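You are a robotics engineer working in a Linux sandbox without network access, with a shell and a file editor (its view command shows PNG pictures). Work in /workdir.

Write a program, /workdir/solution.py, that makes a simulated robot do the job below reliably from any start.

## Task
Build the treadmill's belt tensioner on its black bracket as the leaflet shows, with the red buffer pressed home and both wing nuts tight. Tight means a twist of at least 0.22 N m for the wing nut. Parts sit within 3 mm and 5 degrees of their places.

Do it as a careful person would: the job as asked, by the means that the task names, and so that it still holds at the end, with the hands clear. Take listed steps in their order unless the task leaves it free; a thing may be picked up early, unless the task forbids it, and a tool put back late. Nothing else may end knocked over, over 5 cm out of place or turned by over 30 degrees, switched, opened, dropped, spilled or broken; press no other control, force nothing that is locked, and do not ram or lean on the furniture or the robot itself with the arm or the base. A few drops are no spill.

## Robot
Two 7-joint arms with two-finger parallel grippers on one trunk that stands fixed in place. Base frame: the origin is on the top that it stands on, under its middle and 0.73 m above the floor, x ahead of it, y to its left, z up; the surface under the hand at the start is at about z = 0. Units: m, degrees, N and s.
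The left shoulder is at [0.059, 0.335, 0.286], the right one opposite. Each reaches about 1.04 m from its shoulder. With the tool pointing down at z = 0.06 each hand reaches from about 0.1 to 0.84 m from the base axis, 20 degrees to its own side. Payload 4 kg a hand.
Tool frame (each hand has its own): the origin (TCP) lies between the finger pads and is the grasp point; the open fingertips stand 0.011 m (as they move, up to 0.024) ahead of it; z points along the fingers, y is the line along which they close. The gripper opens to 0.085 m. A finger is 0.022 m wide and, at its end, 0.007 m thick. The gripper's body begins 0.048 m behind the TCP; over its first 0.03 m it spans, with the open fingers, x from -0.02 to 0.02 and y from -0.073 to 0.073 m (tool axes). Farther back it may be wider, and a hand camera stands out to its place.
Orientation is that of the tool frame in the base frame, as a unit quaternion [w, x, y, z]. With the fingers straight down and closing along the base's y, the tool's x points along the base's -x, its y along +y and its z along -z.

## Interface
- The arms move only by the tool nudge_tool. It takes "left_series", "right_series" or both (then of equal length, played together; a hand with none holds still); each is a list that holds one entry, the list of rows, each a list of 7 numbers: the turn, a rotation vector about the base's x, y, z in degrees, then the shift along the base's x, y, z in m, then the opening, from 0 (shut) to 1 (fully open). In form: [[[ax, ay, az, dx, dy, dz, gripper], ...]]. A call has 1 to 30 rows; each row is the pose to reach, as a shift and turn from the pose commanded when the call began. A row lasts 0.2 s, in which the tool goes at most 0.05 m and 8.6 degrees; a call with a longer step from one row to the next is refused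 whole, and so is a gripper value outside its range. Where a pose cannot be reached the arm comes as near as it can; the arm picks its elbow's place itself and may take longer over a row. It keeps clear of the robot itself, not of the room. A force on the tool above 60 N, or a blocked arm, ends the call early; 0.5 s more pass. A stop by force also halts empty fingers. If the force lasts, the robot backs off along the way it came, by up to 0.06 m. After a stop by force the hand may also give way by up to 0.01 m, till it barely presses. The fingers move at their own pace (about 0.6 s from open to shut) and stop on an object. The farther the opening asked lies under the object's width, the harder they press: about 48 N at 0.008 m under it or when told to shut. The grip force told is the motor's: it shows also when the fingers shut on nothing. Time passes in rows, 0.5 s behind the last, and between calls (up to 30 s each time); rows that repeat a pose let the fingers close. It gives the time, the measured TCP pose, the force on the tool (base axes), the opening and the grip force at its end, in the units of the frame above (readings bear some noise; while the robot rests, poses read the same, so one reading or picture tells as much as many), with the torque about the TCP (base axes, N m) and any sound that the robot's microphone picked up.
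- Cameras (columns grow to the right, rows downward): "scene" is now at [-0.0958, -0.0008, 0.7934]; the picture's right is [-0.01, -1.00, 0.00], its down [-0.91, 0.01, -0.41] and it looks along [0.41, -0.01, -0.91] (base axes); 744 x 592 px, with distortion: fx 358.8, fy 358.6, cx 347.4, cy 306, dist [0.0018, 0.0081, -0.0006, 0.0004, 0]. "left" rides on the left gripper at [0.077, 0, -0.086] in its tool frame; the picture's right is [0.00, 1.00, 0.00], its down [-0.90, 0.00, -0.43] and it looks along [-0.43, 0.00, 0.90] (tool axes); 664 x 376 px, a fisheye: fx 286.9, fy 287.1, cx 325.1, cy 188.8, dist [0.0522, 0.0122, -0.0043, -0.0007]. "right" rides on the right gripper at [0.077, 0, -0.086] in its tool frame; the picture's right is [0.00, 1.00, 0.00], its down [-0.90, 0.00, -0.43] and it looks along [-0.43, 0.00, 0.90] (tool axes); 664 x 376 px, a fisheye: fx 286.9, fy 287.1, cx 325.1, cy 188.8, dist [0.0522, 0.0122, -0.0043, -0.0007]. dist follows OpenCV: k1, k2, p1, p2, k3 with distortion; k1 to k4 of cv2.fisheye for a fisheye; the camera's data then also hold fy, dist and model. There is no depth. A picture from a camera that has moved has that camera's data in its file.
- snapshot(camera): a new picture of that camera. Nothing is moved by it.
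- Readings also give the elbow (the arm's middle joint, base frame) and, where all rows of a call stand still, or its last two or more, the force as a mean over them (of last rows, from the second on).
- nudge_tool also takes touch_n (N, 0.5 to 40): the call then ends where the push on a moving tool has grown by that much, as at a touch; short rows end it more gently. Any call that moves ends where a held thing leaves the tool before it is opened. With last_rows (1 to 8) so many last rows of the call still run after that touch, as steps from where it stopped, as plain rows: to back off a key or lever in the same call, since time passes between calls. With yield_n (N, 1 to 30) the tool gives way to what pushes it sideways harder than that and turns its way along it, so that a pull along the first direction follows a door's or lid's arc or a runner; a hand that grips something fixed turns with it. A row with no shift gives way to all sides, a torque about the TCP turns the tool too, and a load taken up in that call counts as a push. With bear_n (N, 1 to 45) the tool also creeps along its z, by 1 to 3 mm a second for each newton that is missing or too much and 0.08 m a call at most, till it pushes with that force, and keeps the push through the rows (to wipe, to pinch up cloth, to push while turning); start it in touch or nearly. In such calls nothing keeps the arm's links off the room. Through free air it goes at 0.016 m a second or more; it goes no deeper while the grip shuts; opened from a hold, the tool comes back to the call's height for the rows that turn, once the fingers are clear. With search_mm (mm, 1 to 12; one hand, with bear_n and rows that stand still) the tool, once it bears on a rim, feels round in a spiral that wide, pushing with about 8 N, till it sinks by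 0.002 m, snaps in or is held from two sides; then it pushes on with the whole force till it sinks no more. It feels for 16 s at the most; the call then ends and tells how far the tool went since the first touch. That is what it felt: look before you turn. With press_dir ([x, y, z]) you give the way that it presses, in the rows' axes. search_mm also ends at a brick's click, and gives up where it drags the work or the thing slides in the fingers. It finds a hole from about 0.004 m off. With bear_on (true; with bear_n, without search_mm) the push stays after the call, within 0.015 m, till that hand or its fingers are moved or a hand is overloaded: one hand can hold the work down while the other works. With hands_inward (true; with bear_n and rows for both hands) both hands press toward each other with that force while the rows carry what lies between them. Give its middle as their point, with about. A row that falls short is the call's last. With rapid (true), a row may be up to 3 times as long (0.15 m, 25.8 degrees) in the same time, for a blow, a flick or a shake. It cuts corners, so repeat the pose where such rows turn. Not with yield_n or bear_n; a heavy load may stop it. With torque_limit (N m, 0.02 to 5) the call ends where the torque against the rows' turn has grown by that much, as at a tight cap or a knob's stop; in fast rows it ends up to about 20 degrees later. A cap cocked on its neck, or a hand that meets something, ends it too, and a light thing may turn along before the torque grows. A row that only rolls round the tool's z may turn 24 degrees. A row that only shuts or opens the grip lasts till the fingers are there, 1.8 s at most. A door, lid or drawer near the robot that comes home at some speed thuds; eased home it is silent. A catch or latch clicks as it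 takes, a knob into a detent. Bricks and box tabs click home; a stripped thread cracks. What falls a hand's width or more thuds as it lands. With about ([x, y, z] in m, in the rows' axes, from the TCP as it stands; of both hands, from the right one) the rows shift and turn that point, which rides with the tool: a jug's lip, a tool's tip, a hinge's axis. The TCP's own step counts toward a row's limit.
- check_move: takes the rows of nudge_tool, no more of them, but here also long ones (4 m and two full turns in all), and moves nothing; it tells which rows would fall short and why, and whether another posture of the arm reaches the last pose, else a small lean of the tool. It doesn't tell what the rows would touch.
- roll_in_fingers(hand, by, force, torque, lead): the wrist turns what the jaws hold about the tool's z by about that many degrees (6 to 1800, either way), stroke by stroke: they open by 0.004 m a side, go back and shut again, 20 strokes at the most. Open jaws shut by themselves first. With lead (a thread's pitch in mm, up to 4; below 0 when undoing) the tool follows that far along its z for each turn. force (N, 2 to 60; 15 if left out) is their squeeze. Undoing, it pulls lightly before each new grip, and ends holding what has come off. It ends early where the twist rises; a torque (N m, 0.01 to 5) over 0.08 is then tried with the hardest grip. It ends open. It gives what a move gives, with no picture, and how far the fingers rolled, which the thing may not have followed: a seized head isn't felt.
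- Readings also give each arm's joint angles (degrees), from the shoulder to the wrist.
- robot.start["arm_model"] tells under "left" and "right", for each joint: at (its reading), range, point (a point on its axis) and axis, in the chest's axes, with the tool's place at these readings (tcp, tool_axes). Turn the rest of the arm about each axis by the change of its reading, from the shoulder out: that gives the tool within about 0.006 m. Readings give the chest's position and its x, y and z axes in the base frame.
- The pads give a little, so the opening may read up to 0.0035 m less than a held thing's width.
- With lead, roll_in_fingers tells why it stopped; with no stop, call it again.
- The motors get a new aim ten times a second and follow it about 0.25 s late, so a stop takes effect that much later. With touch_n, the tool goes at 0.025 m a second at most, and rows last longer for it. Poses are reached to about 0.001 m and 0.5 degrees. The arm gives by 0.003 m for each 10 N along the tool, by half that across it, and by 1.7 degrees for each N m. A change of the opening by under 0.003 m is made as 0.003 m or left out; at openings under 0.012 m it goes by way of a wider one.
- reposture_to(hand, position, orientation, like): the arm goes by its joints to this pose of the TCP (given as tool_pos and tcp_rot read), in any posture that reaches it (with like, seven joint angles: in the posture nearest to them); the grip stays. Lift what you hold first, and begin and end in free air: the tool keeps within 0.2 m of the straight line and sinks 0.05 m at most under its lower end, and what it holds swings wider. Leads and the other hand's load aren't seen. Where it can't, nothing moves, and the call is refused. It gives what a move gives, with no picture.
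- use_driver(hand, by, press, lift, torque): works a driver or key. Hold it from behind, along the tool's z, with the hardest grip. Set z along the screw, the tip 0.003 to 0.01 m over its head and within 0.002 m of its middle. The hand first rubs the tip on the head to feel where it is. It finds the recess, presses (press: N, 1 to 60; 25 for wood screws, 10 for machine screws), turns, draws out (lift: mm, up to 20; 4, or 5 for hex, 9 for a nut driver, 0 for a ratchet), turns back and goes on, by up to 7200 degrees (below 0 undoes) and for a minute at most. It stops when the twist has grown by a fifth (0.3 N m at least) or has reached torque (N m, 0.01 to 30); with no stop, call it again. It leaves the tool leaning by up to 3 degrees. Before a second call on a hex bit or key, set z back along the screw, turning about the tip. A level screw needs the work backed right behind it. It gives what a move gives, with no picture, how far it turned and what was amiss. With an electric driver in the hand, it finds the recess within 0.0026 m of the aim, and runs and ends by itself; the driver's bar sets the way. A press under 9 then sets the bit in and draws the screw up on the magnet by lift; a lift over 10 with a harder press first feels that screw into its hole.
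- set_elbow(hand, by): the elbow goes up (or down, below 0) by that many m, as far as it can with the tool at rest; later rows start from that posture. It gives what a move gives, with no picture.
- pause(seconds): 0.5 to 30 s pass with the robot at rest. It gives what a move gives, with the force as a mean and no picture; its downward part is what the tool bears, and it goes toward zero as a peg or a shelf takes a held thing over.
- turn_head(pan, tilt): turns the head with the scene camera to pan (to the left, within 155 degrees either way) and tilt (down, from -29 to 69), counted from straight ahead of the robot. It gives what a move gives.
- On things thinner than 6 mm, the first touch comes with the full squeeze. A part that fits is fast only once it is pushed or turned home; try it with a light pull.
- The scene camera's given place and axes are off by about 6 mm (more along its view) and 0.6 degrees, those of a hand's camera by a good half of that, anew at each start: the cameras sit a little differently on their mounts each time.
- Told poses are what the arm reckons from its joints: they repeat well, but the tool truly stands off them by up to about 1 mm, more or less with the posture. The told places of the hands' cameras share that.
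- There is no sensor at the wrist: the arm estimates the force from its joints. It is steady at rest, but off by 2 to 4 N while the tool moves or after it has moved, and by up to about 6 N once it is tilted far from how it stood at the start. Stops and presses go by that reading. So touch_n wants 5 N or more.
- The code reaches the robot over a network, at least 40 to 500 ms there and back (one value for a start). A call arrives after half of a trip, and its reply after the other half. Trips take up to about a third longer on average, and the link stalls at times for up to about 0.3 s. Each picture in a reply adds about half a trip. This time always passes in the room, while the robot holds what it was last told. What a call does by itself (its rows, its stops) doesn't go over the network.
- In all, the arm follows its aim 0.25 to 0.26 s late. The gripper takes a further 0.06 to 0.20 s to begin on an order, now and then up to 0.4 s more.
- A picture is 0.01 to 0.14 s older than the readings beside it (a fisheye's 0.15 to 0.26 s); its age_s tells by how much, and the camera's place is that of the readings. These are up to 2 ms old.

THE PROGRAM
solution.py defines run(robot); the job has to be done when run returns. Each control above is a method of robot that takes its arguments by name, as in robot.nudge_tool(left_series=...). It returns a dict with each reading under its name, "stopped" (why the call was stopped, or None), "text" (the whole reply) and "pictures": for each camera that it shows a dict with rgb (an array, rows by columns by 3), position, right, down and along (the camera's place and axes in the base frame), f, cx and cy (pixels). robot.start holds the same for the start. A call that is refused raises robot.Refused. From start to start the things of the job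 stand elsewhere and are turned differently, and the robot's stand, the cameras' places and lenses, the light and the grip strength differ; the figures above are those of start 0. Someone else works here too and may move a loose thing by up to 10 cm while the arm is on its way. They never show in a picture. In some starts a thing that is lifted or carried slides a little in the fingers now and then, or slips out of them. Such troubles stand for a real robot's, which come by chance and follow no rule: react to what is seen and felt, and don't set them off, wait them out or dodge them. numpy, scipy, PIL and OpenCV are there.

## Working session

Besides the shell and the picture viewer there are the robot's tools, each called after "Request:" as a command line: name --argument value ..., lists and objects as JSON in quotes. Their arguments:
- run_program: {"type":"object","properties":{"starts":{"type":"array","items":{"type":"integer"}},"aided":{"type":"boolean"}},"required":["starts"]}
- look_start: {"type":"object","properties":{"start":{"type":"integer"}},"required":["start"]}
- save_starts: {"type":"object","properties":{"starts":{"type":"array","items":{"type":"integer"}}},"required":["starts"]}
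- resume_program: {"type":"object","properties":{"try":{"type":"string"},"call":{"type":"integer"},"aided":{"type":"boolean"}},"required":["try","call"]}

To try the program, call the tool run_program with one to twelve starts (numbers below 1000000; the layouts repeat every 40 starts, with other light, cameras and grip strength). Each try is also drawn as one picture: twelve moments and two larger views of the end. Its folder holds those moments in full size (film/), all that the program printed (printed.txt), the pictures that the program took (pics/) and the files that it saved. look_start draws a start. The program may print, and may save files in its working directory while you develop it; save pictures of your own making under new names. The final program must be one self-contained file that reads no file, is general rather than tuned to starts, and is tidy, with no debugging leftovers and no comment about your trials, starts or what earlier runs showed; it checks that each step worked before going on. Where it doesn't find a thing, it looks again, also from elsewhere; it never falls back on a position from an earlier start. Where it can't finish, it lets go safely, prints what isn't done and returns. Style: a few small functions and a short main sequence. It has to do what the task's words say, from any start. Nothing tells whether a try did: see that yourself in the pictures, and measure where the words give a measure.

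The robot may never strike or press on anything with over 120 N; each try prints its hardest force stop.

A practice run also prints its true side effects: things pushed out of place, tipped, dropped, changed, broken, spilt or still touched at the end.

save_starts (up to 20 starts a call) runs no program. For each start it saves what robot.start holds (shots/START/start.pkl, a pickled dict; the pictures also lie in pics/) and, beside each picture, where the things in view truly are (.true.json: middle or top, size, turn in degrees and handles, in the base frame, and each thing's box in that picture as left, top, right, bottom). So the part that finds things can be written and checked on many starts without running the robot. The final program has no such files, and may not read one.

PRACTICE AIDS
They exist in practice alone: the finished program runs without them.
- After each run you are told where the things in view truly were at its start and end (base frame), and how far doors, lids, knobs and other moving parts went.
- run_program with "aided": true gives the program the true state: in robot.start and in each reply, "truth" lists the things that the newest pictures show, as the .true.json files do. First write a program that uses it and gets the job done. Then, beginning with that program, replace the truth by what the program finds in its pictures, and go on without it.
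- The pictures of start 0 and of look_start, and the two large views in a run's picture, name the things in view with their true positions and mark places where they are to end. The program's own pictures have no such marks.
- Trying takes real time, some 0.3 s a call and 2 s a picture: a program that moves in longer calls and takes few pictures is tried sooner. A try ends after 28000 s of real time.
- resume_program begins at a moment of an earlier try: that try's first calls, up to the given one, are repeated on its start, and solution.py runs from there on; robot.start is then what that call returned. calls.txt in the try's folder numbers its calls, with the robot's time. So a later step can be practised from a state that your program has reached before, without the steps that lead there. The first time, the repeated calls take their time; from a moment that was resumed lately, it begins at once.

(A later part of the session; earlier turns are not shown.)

```bash
cd /workdir && ls -la src dev && wc -l src/*.py && cat dev/build.sh dev/py
```

```text
dev:
total 252
drwxr-xr-x  2 agent agent  4096 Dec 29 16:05 .
drwxr-xr-x 10 agent agent  4096 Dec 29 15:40 ..
-rw-r--r--  1 agent agent   264 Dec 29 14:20 004_start0.npy
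-rw-r--r--  1 agent agent   264 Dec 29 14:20 005_start2.npy
-rw-r--r--  1 agent agent  3968 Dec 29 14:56 E80.npy
-rw-r--r--  1 agent agent  1711 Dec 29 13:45 base.py
-rwxr-xr-x  1 agent agent   375 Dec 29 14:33 build.sh
-rw-r--r--  1 agent agent  1581 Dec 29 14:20 cal1.py
-rw-r--r--  1 agent agent  2130 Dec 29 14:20 cal2.py
-rw-r--r--  1 agent agent  1094 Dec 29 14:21 cal3.py
-rw-r--r--  1 agent agent  1878 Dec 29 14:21 cal4.py
-rw-r--r--  1 agent agent  3537 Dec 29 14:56 cal5.py
-rw-r--r--  1 agent agent 65797 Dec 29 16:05 core.py
-rw-r--r--  1 agent agent  1139 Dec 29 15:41 data.py
-rw-r--r--  1 agent agent  1451 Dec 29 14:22 dims.py
-rw-r--r--  1 agent agent  3741 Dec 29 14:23 dims2.py
-rw-r--r--  1 agent agent  2288 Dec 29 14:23 dims3.py
-rw-r--r--  1 agent agent  1879 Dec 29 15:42 e1.py
-rw-r--r--  1 agent agent  2275 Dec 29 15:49 e2.py
-rw-r--r--  1 agent agent  1051 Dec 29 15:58 e3.py
-rw-r--r--  1 agent agent  1696 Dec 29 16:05 e4.py
-rw-r--r--  1 agent agent   608 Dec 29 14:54 lines.npy
-rw-r--r--  1 agent agent   608 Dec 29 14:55 lines2.npy
-rw-r--r--  1 agent agent   608 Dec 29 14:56 lines3.npy
-rwxr-xr-x  1 agent agent    83 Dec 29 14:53 py
-rw-r--r--  1 agent agent 36118 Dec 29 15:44 ref.pkl
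-rw-r--r--  1 agent agent   820 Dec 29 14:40 sheet.py
-rw-r--r--  1 agent agent  3344 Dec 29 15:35 t_collect.py
-rw-r--r--  1 agent agent   810 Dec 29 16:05 t_dev.py
-rw-r--r--  1 agent agent  1783 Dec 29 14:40 t_head.py
-rw-r--r--  1 agent agent  1365 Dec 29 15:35 t_log.py
-rw-r--r--  1 agent agent  2667 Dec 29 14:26 t_motion.py
-rw-r--r--  1 agent agent   817 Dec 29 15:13 t_p.py
-rw-r--r--  1 agent agent  2476 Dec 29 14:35 t_probe1.py
-rw-r--r--  1 agent agent   748 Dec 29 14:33 t_survey.py
-rw-r--r--  1 agent agent  1624 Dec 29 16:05 tools.py
-rw-r--r--  1 agent agent   324 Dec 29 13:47 truth.py
-rw-r--r--  1 agent agent  4663 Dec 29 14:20 vis.py

src:
total 92
drwxr-xr-x  2 agent agent  4096 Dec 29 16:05 .
drwxr-xr-x 10 agent agent  4096 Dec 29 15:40 ..
-rw-r--r--  1 agent agent  2522 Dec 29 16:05 a_geom.py
-rw-r--r--  1 agent agent  5965 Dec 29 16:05 b_shapes.py
-rw-r--r--  1 agent agent  2060 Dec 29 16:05 c_parts.py
-rw-r--r--  1 agent agent  5735 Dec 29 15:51 d_view.py
-rw-r--r--  1 agent agent  4769 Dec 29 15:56 e_fit.py
-rw-r--r--  1 agent agent  4097 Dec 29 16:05 f_room.py
-rw-r--r--  1 agent agent  7860 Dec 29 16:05 g_hand.py
-rw-r--r--  1 agent agent  9221 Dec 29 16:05 h_find.py
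-rw-r--r--  1 agent agent  7208 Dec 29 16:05 i_plan.py
-rw-r--r--  1 agent agent 16343 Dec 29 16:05 j_job.py
  105 src/a_geom.py
  120 src/b_shapes.py
   25 src/c_parts.py
  108 src/d_view.py
   90 src/e_fit.py
   72 src/f_room.py
  153 src/g_hand.py
  169 src/h_find.py
  108 src/i_plan.py
  313 src/j_job.py
 1263 total
#!/bin/bash
cd /workdir
python3 - "$@" <<'PY'
import sys, glob
parts = [open(f).read().strip('\n') for f in sorted(glob.glob('src/*.py'))]
core = '\n\n\n'.join(parts) + '\n'
open('dev/core.py', 'w').write(core)
open('solution.py', 'w').write(core + ''.join('\n\n' + open(f'dev/{t}.py').read() for t in sys.argv[1:]))
PY
python3 -m py_compile solution.py && wc -l solution.py
#!/bin/bash
cd /workdir/dev; PYTHONPATH=$PYTHONPATH:/workdir/dev exec python3 "$@"
```

```bash
cd /workdir && cat src/a_geom.py src/b_shapes.py src/c_parts.py
```

```text
"""Builds the treadmill's belt tensioner on its bracket, in the order of the leaflet.

Lengths are in mm and angles in degrees; a pose is a 4 x 4 matrix in the base frame. Parts are found by
fitting their shapes to the pictures of the hand cameras.
"""
import copy
from collections import namedtuple
from functools import cache, cached_property, reduce
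from itertools import islice, pairwise, product

import cv2
import numpy as np
from scipy import ndimage
from scipy.spatial.transform import Rotation


class Trouble(Exception):
    """A step did not work out."""


# ------------------------------------------------------------------------------------------------ poses

def pose(shift=(0, 0, 0), turn=(0, 0, 0)):
    """The pose made of a shift and a rotation vector."""
    T = np.eye(4)
    T[:3, :3], T[:3, 3] = cv2.Rodrigues(np.radians(np.array(turn, float)))[0], shift
    return T


def rot_x(angle):
    return pose(turn=(angle, 0, 0))


def rot_y(angle):
    return pose(turn=(0, angle, 0))


def rot_z(angle):
    return pose(turn=(0, 0, angle))


def lifted(T, height):
    return pose((0, 0, height)) @ T


def placed(T, position):
    """The pose turned like T that stands at the given position."""
    T = T.copy()
    T[:3, 3] = position
    return T


def apply(T, points):
    """The points as seen from outside a pose, or from outside each of a stack of poses."""
    shift = T[..., None, :3, 3] if T.ndim > 2 else T[:3, 3]
    return np.asarray(points, float) @ np.swapaxes(T[..., :3, :3], -1, -2) + shift


def chain(*stacks):
    """All products of one pose out of each stack."""
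    return reduce(lambda a, b: (a[:, None] @ b).reshape(-1, 4, 4), (np.reshape(stack, (-1, 4, 4)) for stack in stacks))


def dot(a, b):
    return (a * b).sum(-1)


def norm(v):
    return np.linalg.norm(v, axis=-1)


def unit(v):
    return v / (norm(v)[..., None] + 1e-9)


def angle_between(a, b):
    return np.degrees(np.arccos(np.clip(dot(unit(a), unit(b)), -1, 1)))


def lean_of(tools):
    return angle_between(tools[..., :3, 2], -UP)


def turn_of(R):
    return Rotation.from_matrix(R[:3, :3]).as_rotvec(degrees=True)


def heading(v):
    return np.degrees(np.arctan2(v[1], v[0]))


def wrap(angle):
    return (angle + 180) % 360 - 180


def swing(a, b):
    """The shortest rotation vector that takes direction a to direction b."""
    return unit(np.cross(a, b)) * angle_between(a, b)


inv = np.linalg.inv
UP = np.array([0.0, 0.0, 1.0])
DOWN = rot_y(180)
SIDEWAYS = pose(turn=120 * unit(np.ones(3)))

# ----------------------------------------------------------------------------------------------- shapes

def line(a, b, spacing):
    """Points along a straight edge, and their tangents."""
    along = np.subtract(b, a, dtype=float)
    count = max(2, int(norm(along) / spacing))
    return a + (np.arange(count)[:, None] + 0.5) / count * along, np.tile(unit(along), (count, 1))


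def circle(radius, z, spacing):
    angles = np.linspace(0, 2 * np.pi, max(12, int(2 * np.pi * radius / spacing)), endpoint=False)
    c, s = np.cos(angles), np.sin(angles)
    return np.c_[radius * c, radius * s, z + 0 * c], np.c_[-s, c, 0 * c]


def joined(edges, frame=np.eye(4)):
    points, tangents = (np.vstack(part) for part in zip(*edges))
    return apply(frame, points), tangents @ frame[:3, :3].T


class Cylinder:
    def __init__(self, radius, z0, z1, x=0, y=0):
        self.radius, self.z0, self.z1, self.frame = radius, z0, z1, pose((x, y, 0))
        self.corners = joined([circle(radius, z, radius / 4) for z in (z0, z1)], self.frame)[0]

    def distance(self, points):
        p = points - self.frame[:3, 3]
        return np.maximum(norm(p[..., :2]) - self.radius, np.maximum(self.z0 - p[..., 2], p[..., 2] - self.z1))

    def span(self, points, rays):
        """How far along the rays from the points the solid begins and ends."""
        p, square = points - self.frame[:3, 3], (rays[:, :2] ** 2).sum(1) + 1e-9
        nearest = -(p[:, :2] * rays[:, :2]).sum(1) / square
        half = np.sqrt(np.maximum(nearest ** 2 - ((p[:, :2] ** 2).sum(1) - self.radius ** 2) / square, 0))
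        ends = np.sort([(z - p[:, 2]) / (rays[:, 2] + 1e-9) for z in (self.z0, self.z1)], 0)
        return np.maximum(nearest - half, ends[0]), np.minimum(nearest + half, ends[1])

    def edges(self, eye, spacing):
        """Both rims, and the two lines that bound the mantle as seen from the eye."""
        edges = [circle(self.radius, z, spacing) for z in (self.z0, self.z1)]
        x, y, _ = eye - self.frame[:3, 3]
        if np.hypot(x, y) > self.radius:
            for side in (-1, 1):
                angle = np.arctan2(y, x) + side * np.arccos(self.radius / np.hypot(x, y))
                foot = self.radius * np.array([np.cos(angle), np.sin(angle), 0])
                edges.append(line(foot + self.z0 * UP, foot + self.z1 * UP, spacing))
        return joined(edges, self.frame)


class Prism:
    """A convex outline, given counterclockwise, drawn out from z0 to z1 of a frame."""

    def __init__(self, outline, z0, z1, frame=np.eye(4)):
        self.low, self.high = (apply(frame, [(x, y, z) for x, y in outline]) for z in (z0, z1))
        self.corners = np.vstack([self.low, self.high])
        up = frame[:3, 2]
        self.normals = np.vstack([unit(np.cross(np.roll(self.low, -1, 0) - self.low, up)), -up, up])
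        self.offsets = (self.normals * np.vstack([self.low, self.low[0], self.high[0]])).sum(1)
        self.lines = {}

    def distance(self, points):
        return (points @ self.normals.T - self.offsets).max(-1)

    def span(self, points, rays):
        slopes = rays @ self.normals.T + 1e-9
        crossings = (self.offsets - points @ self.normals.T) / slopes
        return np.where(slopes < 0, crossings, -1e9).max(1), np.where(slopes > 0, crossings, 1e9).min(1)

    def edges(self, eye, spacing):
        if spacing not in self.lines:
            ends = [*zip(self.low, np.roll(self.low, -1, 0)), *zip(self.high, np.roll(self.high, -1, 0))]
            ends += zip(self.low, self.high) if len(self.low) == 4 else []
            self.lines[spacing] = joined([line(a, b, spacing) for a, b in ends])
        return self.lines[spacing]


def box(x0, x1, y0, y1, z0, z1, frame=np.eye(4)):
    return Prism([(x0, y0), (x1, y0), (x1, y1), (x0, y1)], z0, z1, frame)


class Shape:
    """Solids less their bores. Marks are circles (radius, z) on the surface; sides that mirror show no edges."""

    def __init__(self, solids, bores=(), marks=(), spacing=1.5, mirrors=False):
        self.solids, self.bores, self.marks, self.spacing, self.mirrors = solids, bores, marks, spacing, mirrors
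        self.corners = np.vstack([solid.corners for solid in solids])
        self.middle = (self.corners.min(0) + self.corners.max(0)) / 2
        self.radius = norm(self.corners - self.middle).max()

    def distance(self, points):
        return np.min([solid.distance(points) for solid in self.solids], 0)

    @cached_property
    def points(self):
        """Points spread through the whole shape."""
        lattice = np.array(list(product(*np.linspace(self.corners.min(0), self.corners.max(0), 12).T)))
        return np.vstack([self.corners[::2], lattice[self.distance(lattice) < 0.1]])

    def hides(self, points, eye):
        """Which of the points cannot be seen from the eye."""
        rays = unit(eye - points)
        hollows, through = [bore.span(points, rays) for bore in self.bores], 0
        for solid in self.solids:
            begin, end = solid.span(points, rays)
            begin, end = np.maximum(begin, 0), np.minimum(end, norm(eye - points))
            through = through + np.maximum(end - begin, 0)
            for a, b in hollows:
                through = through - np.maximum(np.minimum(end, b) - np.maximum(begin, a), 0)
        return through > 0.3

    def edges(self, eye):
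        """The points of the edges that can be seen from the eye, and their tangents."""
        points, tangents = joined([solid.edges(eye, self.spacing) for solid in (*self.solids, *self.bores)]
                                  + [circle(radius, z, self.spacing) for radius, z in self.marks])
        keep = ~self.hides(points, eye)
        for bore in self.bores:
            keep &= bore.distance(points) > -0.1
        if self.mirrors and abs(unit(eye - self.middle)[2]) > 0.5:
            keep &= (points - self.middle)[:, 2] * np.sign((eye - self.middle)[2]) > self.middle[2] - 0.1
        return points[keep], tangents[keep]
# ------------------------------------------------------------------------------------------------ parts

WING = [(7.3, 1.7), (12, 3.4), (19.6, 11.2), (19.1, 17.6), (17.2, 20), (11.6, 19.3), (7.3, 11.3)]
SHAPES = {
    "bush": Shape([Cylinder(15, 0, 8), Cylinder(9, 8, 22)], [Cylinder(5.5, 0, 22)]),
    "buffer": Shape([Cylinder(13, 0, 8), Cylinder(8, 8, 23)], [Cylinder(4.2, 0, 23)]),
    "arm": Shape([box(-20, 115, -18, 18, 0, 12), Cylinder(5, 12, 52, x=95), Cylinder(4, 52, 74, x=95)],
                 [Cylinder(9.6, 0, 12), Cylinder(8.65, 0, 12, x=50)], spacing=2.5),
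    "washer": Shape([Cylinder(12.5, 0, 4)], [Cylinder(4.7, 0, 4)], mirrors=True),
    "nut": Shape([Cylinder(8, 0, 10)] + [Prism(WING, -1.75, 1.75, rot_z(a) @ rot_x(90)) for a in (0, 180)],
                 [Cylinder(4.5, 0, 10)], spacing=1.2),
    "spacer": Shape([Cylinder(9, 0, 12)], [Cylinder(5.7, 0, 12)], spacing=1.2),
    "bearing": Shape([Cylinder(15, 0, 9)], [Cylinder(5.6, 0, 9)], list(product((7.55, 12.9), (0, 9))), mirrors=True),
    "pulley": Shape([Cylinder(27.5, 0, 2.5), Cylinder(24, 2.5, 25.5), Cylinder(27.5, 25.5, 28)],
                    [Cylinder(15.5, 0, 9), Cylinder(8, 9, 19), Cylinder(15.5, 19, 28)], spacing=2.5),
    "guide": Shape([box(-9, 9, -36, 36, 0, 62)], [Cylinder(3.4, 0, 26, y=y) for y in (-24, 24)], spacing=2.5),
    "bracket": Shape([Cylinder(5, 0, 20), Cylinder(4, 20, 43), Cylinder(4, 0, 21, x=50), box(85.5, 110.5, -15, 15, 0, 8),
                      Cylinder(3, 0, 25, x=138, y=24), Cylinder(3, 0, 25, x=138, y=-24)]),
}
PLATE = Shape([box(-40, 150, -50, 50, -8, 0)], spacing=5)
BOARD = Shape([box(-265, 375, -70, 240, -17, -8), *(box(x - 4, x + 4, 30, 70, -8, 0) for x in (-100, -200)),
               *(box(7.5, 102.5, y - 5, y + 5, -8, -2) for y in (-56, 56)),
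               *(box(x - 5, x + 5, -25, 25, -8, -2) for x in (-46, 156)),
               *(Cylinder(radius, z0, z1, x, y) for x, y in ((-95, 130), (200, 130), (275, 135), (275, -30), (210, -30))
                 for radius, z0, z1 in ((8, -8, 0), (3.5, 0, 4)))], spacing=5)
```

```bash
cd /workdir && cat src/d_view.py src/e_fit.py src/f_room.py
```

```text
# --------------------------------------------------------------------------------------------- pictures

MOUNT = pose((76.8, 0, -85.6), (0, -25.48, 0)) @ rot_z(90)
OPEN = 85.3


def fingertip(gap):
    """How far the fingertips stand ahead of the TCP."""
    return np.sqrt(57.1 ** 2 - (gap / 2 - 4.9) ** 2) - 32.7


def fingers(gap):
    """The shape of the fingers, as far as they are in their camera's way."""
    y, z = gap / 2, fingertip(gap)
    outlines = [(12, [(y - 0.5, z + 1), (y - 0.5, z - 38), (y + 9.5, z - 38), (y + 9.5, z + 1)]),
                (15, [(y + 4, z - 8), (y + 4, z - 58), (y + 34, z - 58), (y + 30, z - 44), (y + 14, z - 8)]),
                (21, [(y + 10, z - 37), (y + 1, z - 40), (5, -76), (60, -90), (y + 32, z - 50)])]
    return Shape([Prism(outline, -half, half, rot_z(a) @ SIDEWAYS) for half, outline in outlines for a in (0, 180)])


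class View:
    """A picture of a hand's fisheye camera, with that hand's pose and the things that may block its sight."""

    def __init__(self, picture, gap, mount=MOUNT):
        told = pose(np.multiply(picture["position"], 1000))
        told[:3, :3] = Rotation.from_matrix(np.c_[picture["right"], picture["down"], picture["along"]]).as_matrix()
        self.tool, self.mount = told @ inv(MOUNT), mount
        self.blockers = [(fingers(gap), self.tool)]
        self.rgb, self.balance = picture["rgb"].astype(np.float32) / 255, np.float32(1)
        self.focal = np.array([picture["f"], picture["fy"]])
        self.centre = np.array([picture["cx"], picture["cy"]]) - 0.5
        self.bend = np.r_[picture["dist"][::-1], 1]

    def from_hand(self):
        """The same picture, placed in the tool frame."""
        view = copy.copy(self)
        view.tool, view.blockers = np.eye(4), [(shape, inv(self.tool) @ T) for shape, T in self.blockers]
        return view

    def among(self, things):
        """The same picture, with more things that may block its sight."""
        view = copy.copy(self)
        view.blockers = self.blockers + list(things)
        return view

    @property
    def eye(self):
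        return apply(self.tool, self.mount[:3, 3])

    def project(self, points):
        p = (points - self.eye) @ (self.tool @ self.mount)[:3, :3]
        off = norm(p[..., :2]) + 1e-9
        angle = np.minimum(np.arctan2(off, p[..., 2]), 1.5)
        return p[..., :2] * (angle * np.polyval(self.bend, angle ** 2) / off)[..., None] * self.focal + self.centre

    def slopes(self, points):
        """By how many pixels each point moves for a mm along x, y and z."""
        return self.project(points[..., None, :] + np.eye(3)) - self.project(points)[..., None, :]

    def shows(self, points):
        pixels = self.project(points)
        seen = (pixels > 3).all(1) & (pixels < np.subtract(self.rgb.shape[1::-1], 4)).all(1)
        seen &= norm(pixels - self.centre) < 1.1 * self.focal[0]
        for shape, T in self.blockers:
            centre = apply(T, shape.middle) - self.eye
            behind = seen & (norm(np.cross(unit(points - self.eye), centre)) < shape.radius)
            if behind.any():
                seen[behind] = ~shape.hides(apply(inv(T), points[behind]), apply(inv(T), self.eye))
        return seen

    def colours(self, points):
        """The picture's colours where the points lie."""
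        return cv2.remap(self.rgb, np.float32(self.project(points)[None]), None, cv2.INTER_LINEAR)[0]

    def unblocked(self):
        """Which pixels show something other than the blockers."""
        mask = np.ones(self.rgb.shape[:2], np.uint8)
        for shape, T in self.blockers:
            for solid in shape.solids:
                cv2.fillConvexPoly(mask, cv2.convexHull(np.int32(self.project(apply(T, solid.corners)) + 0.5)), 0)
        return cv2.erode(mask, np.ones((3, 3)), borderValue=0)

    def outline(self, shape, T):
        """The edge points of a shape that should show, their pixels, and the normals to the edges there."""
        points, tangents = joined([shape.edges(apply(inv(T), self.eye))], T)
        seen = self.shows(points)
        pixels = self.project(points[seen])
        along = unit(self.project(points[seen] + 0.1 * tangents[seen]) - pixels)
        return points[seen], pixels, np.c_[-along[:, 1], along[:, 0]]

    def nearest_edges(self, pixels, normals, width):
        """How far along each normal the picture's best edge lies, and how clear it is (0 to 1)."""
        steps = np.arange(-int(2 * width) - 3, int(2 * width) + 4) / 2
        across, aside = pixels[:, None] + normals[:, None] * steps[:, None], normals[:, None, ::-1] * (-1, 1)
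        profile = sum(cv2.remap(self.rgb, np.float32(across + k * aside), None, cv2.INTER_CUBIC) for k in (-1, 0, 1))
        slope, steps = norm(profile[:, 4:] + profile[:, 3:-1] - profile[:, 1:-3] - profile[:, :-4]) / 6, steps[3:-3]
        before, here, after = slope[:, :-2], slope[:, 1:-1], slope[:, 2:]
        merit = np.sqrt(here) * (here >= np.maximum(before, after)) * np.exp(-(steps / width) ** 2)
        best = np.arange(len(pixels)), merit.argmax(1)
        fine = 0.25 * (before - after)[best] / np.minimum((before - 2 * here + after)[best], -1e-6)
        return steps[best[1]] + fine.clip(-0.5, 0.5), np.clip(here[best] / 0.1 - 0.2, 0, 1) * (merit[best] > 0)

    @cached_property
    def edge_maps(self):
        """For eight directions, how clear an edge across that direction each pixel is."""
        dx, dy = (cv2.Sobel(cv2.GaussianBlur(self.rgb, (0, 0), 0.7), -1, *order) / 4 for order in ((1, 0), (0, 1)))
        slopes = np.array([norm(dx * np.cos(a) + dy * np.sin(a)) for a in np.pi / 8 * np.arange(8)], np.float32)
        return np.maximum(slopes - 1.3 * np.roll(slopes, 4, 0) - 0.008, 0) / (slopes + 0.04)
# ---------------------------------------------------------------------------------------------- fitting

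FREE, LEVEL = (20, 20, 2, 20, 20, 20), (20, 20, 2, 0.02, 0.02, 20)


def refine(shape, start, views, spread=FREE, widths=(4, 3, 2, 2, 1.5, 1.5)):
    """Moves a shape till its edges lie on those of the pictures; the spread says how far it may shift and turn."""
    T, moved, stiffness = start, np.zeros(6), np.diag(1 / np.square(spread))
    for width in widths:
        middle, rows = apply(T, shape.middle), []
        for view in views:
            points, pixels, normals = view.outline(shape, T)
            if len(points):
                pull = (view.slopes(points) * normals[:, None]).sum(2)
                rows.append(np.c_[pull, np.radians(np.cross(points - middle, pull)),
                                  np.transpose(view.nearest_edges(pixels, normals, width))])
        if not rows:
            break
        slopes, offsets, clarity = (np.squeeze(part) for part in np.hsplit(np.vstack(rows), [6, 7]))
        step = np.zeros(6)
        for _ in range(4):
            weighted = slopes.T * clarity / (1 + (3 * (offsets - slopes @ step) / width) ** 2) / 2
            step = np.linalg.solve(weighted @ slopes + stiffness, weighted @ offsets - stiffness @ moved)
        T, moved = pose(middle + step[:3], step[3:]) @ pose(-middle) @ T, moved + step
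    return T


def agreement(shape, T, views):
    """The share of a shape's edges that the pictures show where they should be."""
    hits = [np.zeros(5)]
    for view in views:
        _, pixels, normals = view.outline(shape, T)
        if len(pixels):
            offsets, clarity = view.nearest_edges(pixels, normals, 2)
            hits.append(np.minimum(2 * clarity, 1) * np.exp(-(offsets / 1.2) ** 2))
    return np.concatenate(hits).mean()


class OpenFingers:
    """Edges of the open gripper that its camera sees, in the tool frame."""

    middle = MOUNT[:3, 3]
    lines = [(10.8, 50.2, 8.7, 10.1, 43.75, 9.7), (7.8, 42.65, 11.45, -4.9, 42.65, 11.45),
             (-10.6, 42.65, 6, -10.65, 42.65, -24.5), (7.5, 55.8, -10.1, 7.55, 55.8, -21.4),
             (7.9, 66.3, -33.2, 7.9, 61.1, -31.3), (17.3, 29.15, -48.95, 17.5, 23.75, -55.3),
             (10.75, 13.3, -48.15, 11.35, 7.75, -48.45), (11.35, 49.2, 1, 11.5, 49.05, -22.8),
             (11.5, 43.9, 9.5, 11.6, 43.9, -22.6), (11.9, 49.8, -26.65, 11.45, 46.1, -26.1)]

    def edges(self, eye):
        return joined([line(*np.reshape(ends, (2, 3)) * (1, side, 1), 1) for ends in self.lines for side in (-1, 1)])


def shift_scores(view, shape, T, shifts, maps):
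    """How well the edges of a shape meet those of a picture, for each of many small shifts of its pose."""
    points, pixels, normals = view.outline(shape, T)
    if len(points) < 10:
        return np.zeros(len(shifts))
    some = np.linspace(0, len(points) - 1, min(len(points), 120)).astype(int)
    ways = np.round(np.arctan2(normals[some, 1], normals[some, 0]) * 8 / np.pi).astype(int) % 8
    moves = np.round(shifts @ view.slopes(points.mean(0))).astype(int)
    low, high = moves.min(0), moves.max(0) + 1
    width, height = high - low
    corners = np.clip(np.round(pixels[some]).astype(int) + low + 64, 0, np.subtract(maps.shape[:0:-1], high - low))
    scores = sum(maps[way, y:y + height, x:x + width] for way, (x, y) in zip(ways, corners))
    return scores[moves[:, 1] - low[1], moves[:, 0] - low[0]] / len(some)


def scan(shape, guesses, views, reach, blur, spread=FREE, keep=5):
    """Shifts each guessed pose about within reach, refines the best ones and gives the one that agrees most."""
    step = max(0.5, max(reach) / 14)
    shifts = np.array(list(product(*(step * np.arange(-int(r / step), int(r / step) + 1) for r in reach))))
    maps = [np.pad(ndimage.gaussian_filter(view.edge_maps, (0, blur, blur)), ((0, 0), (64, 64), (64, 64)))
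            for view in views]
    ranked = []
    for T in guesses:
        scores = sum(shift_scores(view, shape, T, shifts, m) for view, m in zip(views, maps))
        ranked.append((scores.max(), pose(shifts[scores.argmax()]) @ T))
    ranked.sort(key=lambda entry: -entry[0])
    fits = [refine(shape, T, views, spread, (3 * blur, 2 * blur, 3, 2, 2, 1.5, 1.5)) for _, T in ranked[:keep]]
    return max(((T, agreement(shape, T, views)) for T in fits), key=lambda entry: entry[1])


def find_mount(views):
    """How a camera truly sits on its hand, from where it sees the open finger pads."""
    views = [view.from_hand() for view in views]
    for view in views:
        view.blockers = []
    guesses = [pose((x, 0, z)) for x in range(-9, 10, 3) for z in range(-14, 15)]
    seen, _ = scan(OpenFingers(), guesses, views, (2, 8, 0), 1, (4, 3, 4, 0.25, 0.25, 0.25))
    return inv(seen) @ MOUNT
# -------------------------------------------------------------------------------------------- free space

PLAY = 14
WALL = Shape([Prism([(247, -17), (450, -17), (450, 255), (345, 255)], -700, 800, SIDEWAYS)])
TRUNK = Shape([Cylinder(52, 0, 62), box(-120, 65, -30, 30, 0, 122), Cylinder(24, 0, 900),
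               Cylinder(55, 0, 340, 59, 335), Cylinder(55, 0, 340, 59, -335)])


def plate_points(outline, levels, spacing):
    """Points over a plate of each finger, from its outline (y, z) and some levels of x."""
    rim = np.vstack([np.linspace(a, b, 2 + int(norm(np.subtract(b, a)) / spacing)) for a, b in pairwise(outline)])
    return np.array([(x, side * y, z) for x in levels for side in (-1, 1) for y, z in np.unique(rim, axis=0)])


@cache
def hull(gap):
    """Points over the fingers, and over the rest of the hand with its wrist and camera, in the tool frame."""
    y, z = gap / 2, fingertip(gap)
    pads = plate_points([(y, z - 37), (y, z), (y + 8, z), (y + 8, z - 20)], np.linspace(-11, 11, 5), 5)
    knuckles = plate_points([(y + 14, z - 20), (y + 14, z - 32), (y + 26, z - 43), (y + 26, z - 55)], (-9, 0, 9), 6)
    links = plate_points([(0, -50), (13, -50), (y + 7, z - 39), (y + 26, z - 50), (68, -80)], (-19, 0, 19), 12)
    camera = list(product((58, 80, 102), np.linspace(-50, 50, 7), (-80, -120)))
    rings = [circle(38 if depth < 130 else 47, -depth, 15)[0] for depth in range(65, 360, 20)]
    return np.vstack([pads, knuckles]), np.vstack([links, camera, *rings])


def closing_fingers(width):
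    """Points over the way that the fingers go as they close on a thing, short of the thing itself."""
    return np.vstack([hull(gap)[0] + (fingertip(width) - fingertip(gap)) * UP for gap in (width + 7, min(width + PLAY, OPEN))])


class Relief:
    """How high things stand at each place of the table, on a grid of 1 mm."""

    corner, size = np.array([-300, -950]), (1200, 1900)

    def __init__(self, things, ground=None):
        self.heights = ground.heights.copy() if ground else np.zeros(self.size, np.float32)
        self.widened = {}
        for shape, T in things:
            for solid in shape.solids:
                cells = self.cells(apply(T, solid.corners))
                area = tuple(slice(axis.min(), axis.max() + 1) for axis in cells)
                feet = np.moveaxis(np.mgrid[area], 0, -1).reshape(-1, 2) + self.corner
                begin, end = solid.span(apply(inv(T), np.c_[feet, 0 * feet[:, 0]]), T[2:3, :3])
                tops = np.where(end > begin, end, 0).reshape(self.heights[area].shape)
                self.heights[area] = np.maximum(self.heights[area], tops)

    def cells(self, points):
        return tuple((points[..., k] - self.corner[k] + 0.5).astype(int).clip(0, self.size[k] - 1) for k in (0, 1))

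    def room(self, poses, points, margin):
        """For each pose, how far its points stay above everything that stands within a margin around them."""
        if margin not in self.widened:
            disc = cv2.getStructuringElement(cv2.MORPH_ELLIPSE, (2 * margin + 1,) * 2)
            self.widened[margin] = cv2.dilate(self.heights, disc)
        points = apply(np.asarray(poses), points)
        return (points[..., 2] - self.widened[margin][self.cells(points)]).min(-1)

    def crowding(self, tools, width):
        """For each pose of a hand that grips or lets go, a cost for being close to things; infinite if it touches."""
        near, far = closing_fingers(width), hull(width)[1]
        costs = np.where(self.room(tools, near, 2) > 0, 0, np.inf)
        free = np.isfinite(costs)
        tools = tools[free]
        costs[free] = (np.where(self.room(tools, far, 7) > 3, 0, np.inf) + 6 * (self.room(tools, far, 14) < 12)
                       + 6 * (self.room(tools, near, 4) < 0) + 2 * (self.room(tools, near, 7) < 0))
        return costs

    def is_well_clear(self, tools, points):
        """Whether the points of a hand keep a good distance, also from things that may have been moved."""
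        return (self.room(tools, points, 14) > 15) & (apply(np.asarray(tools), points)[..., 2].min(-1) > 95)
```

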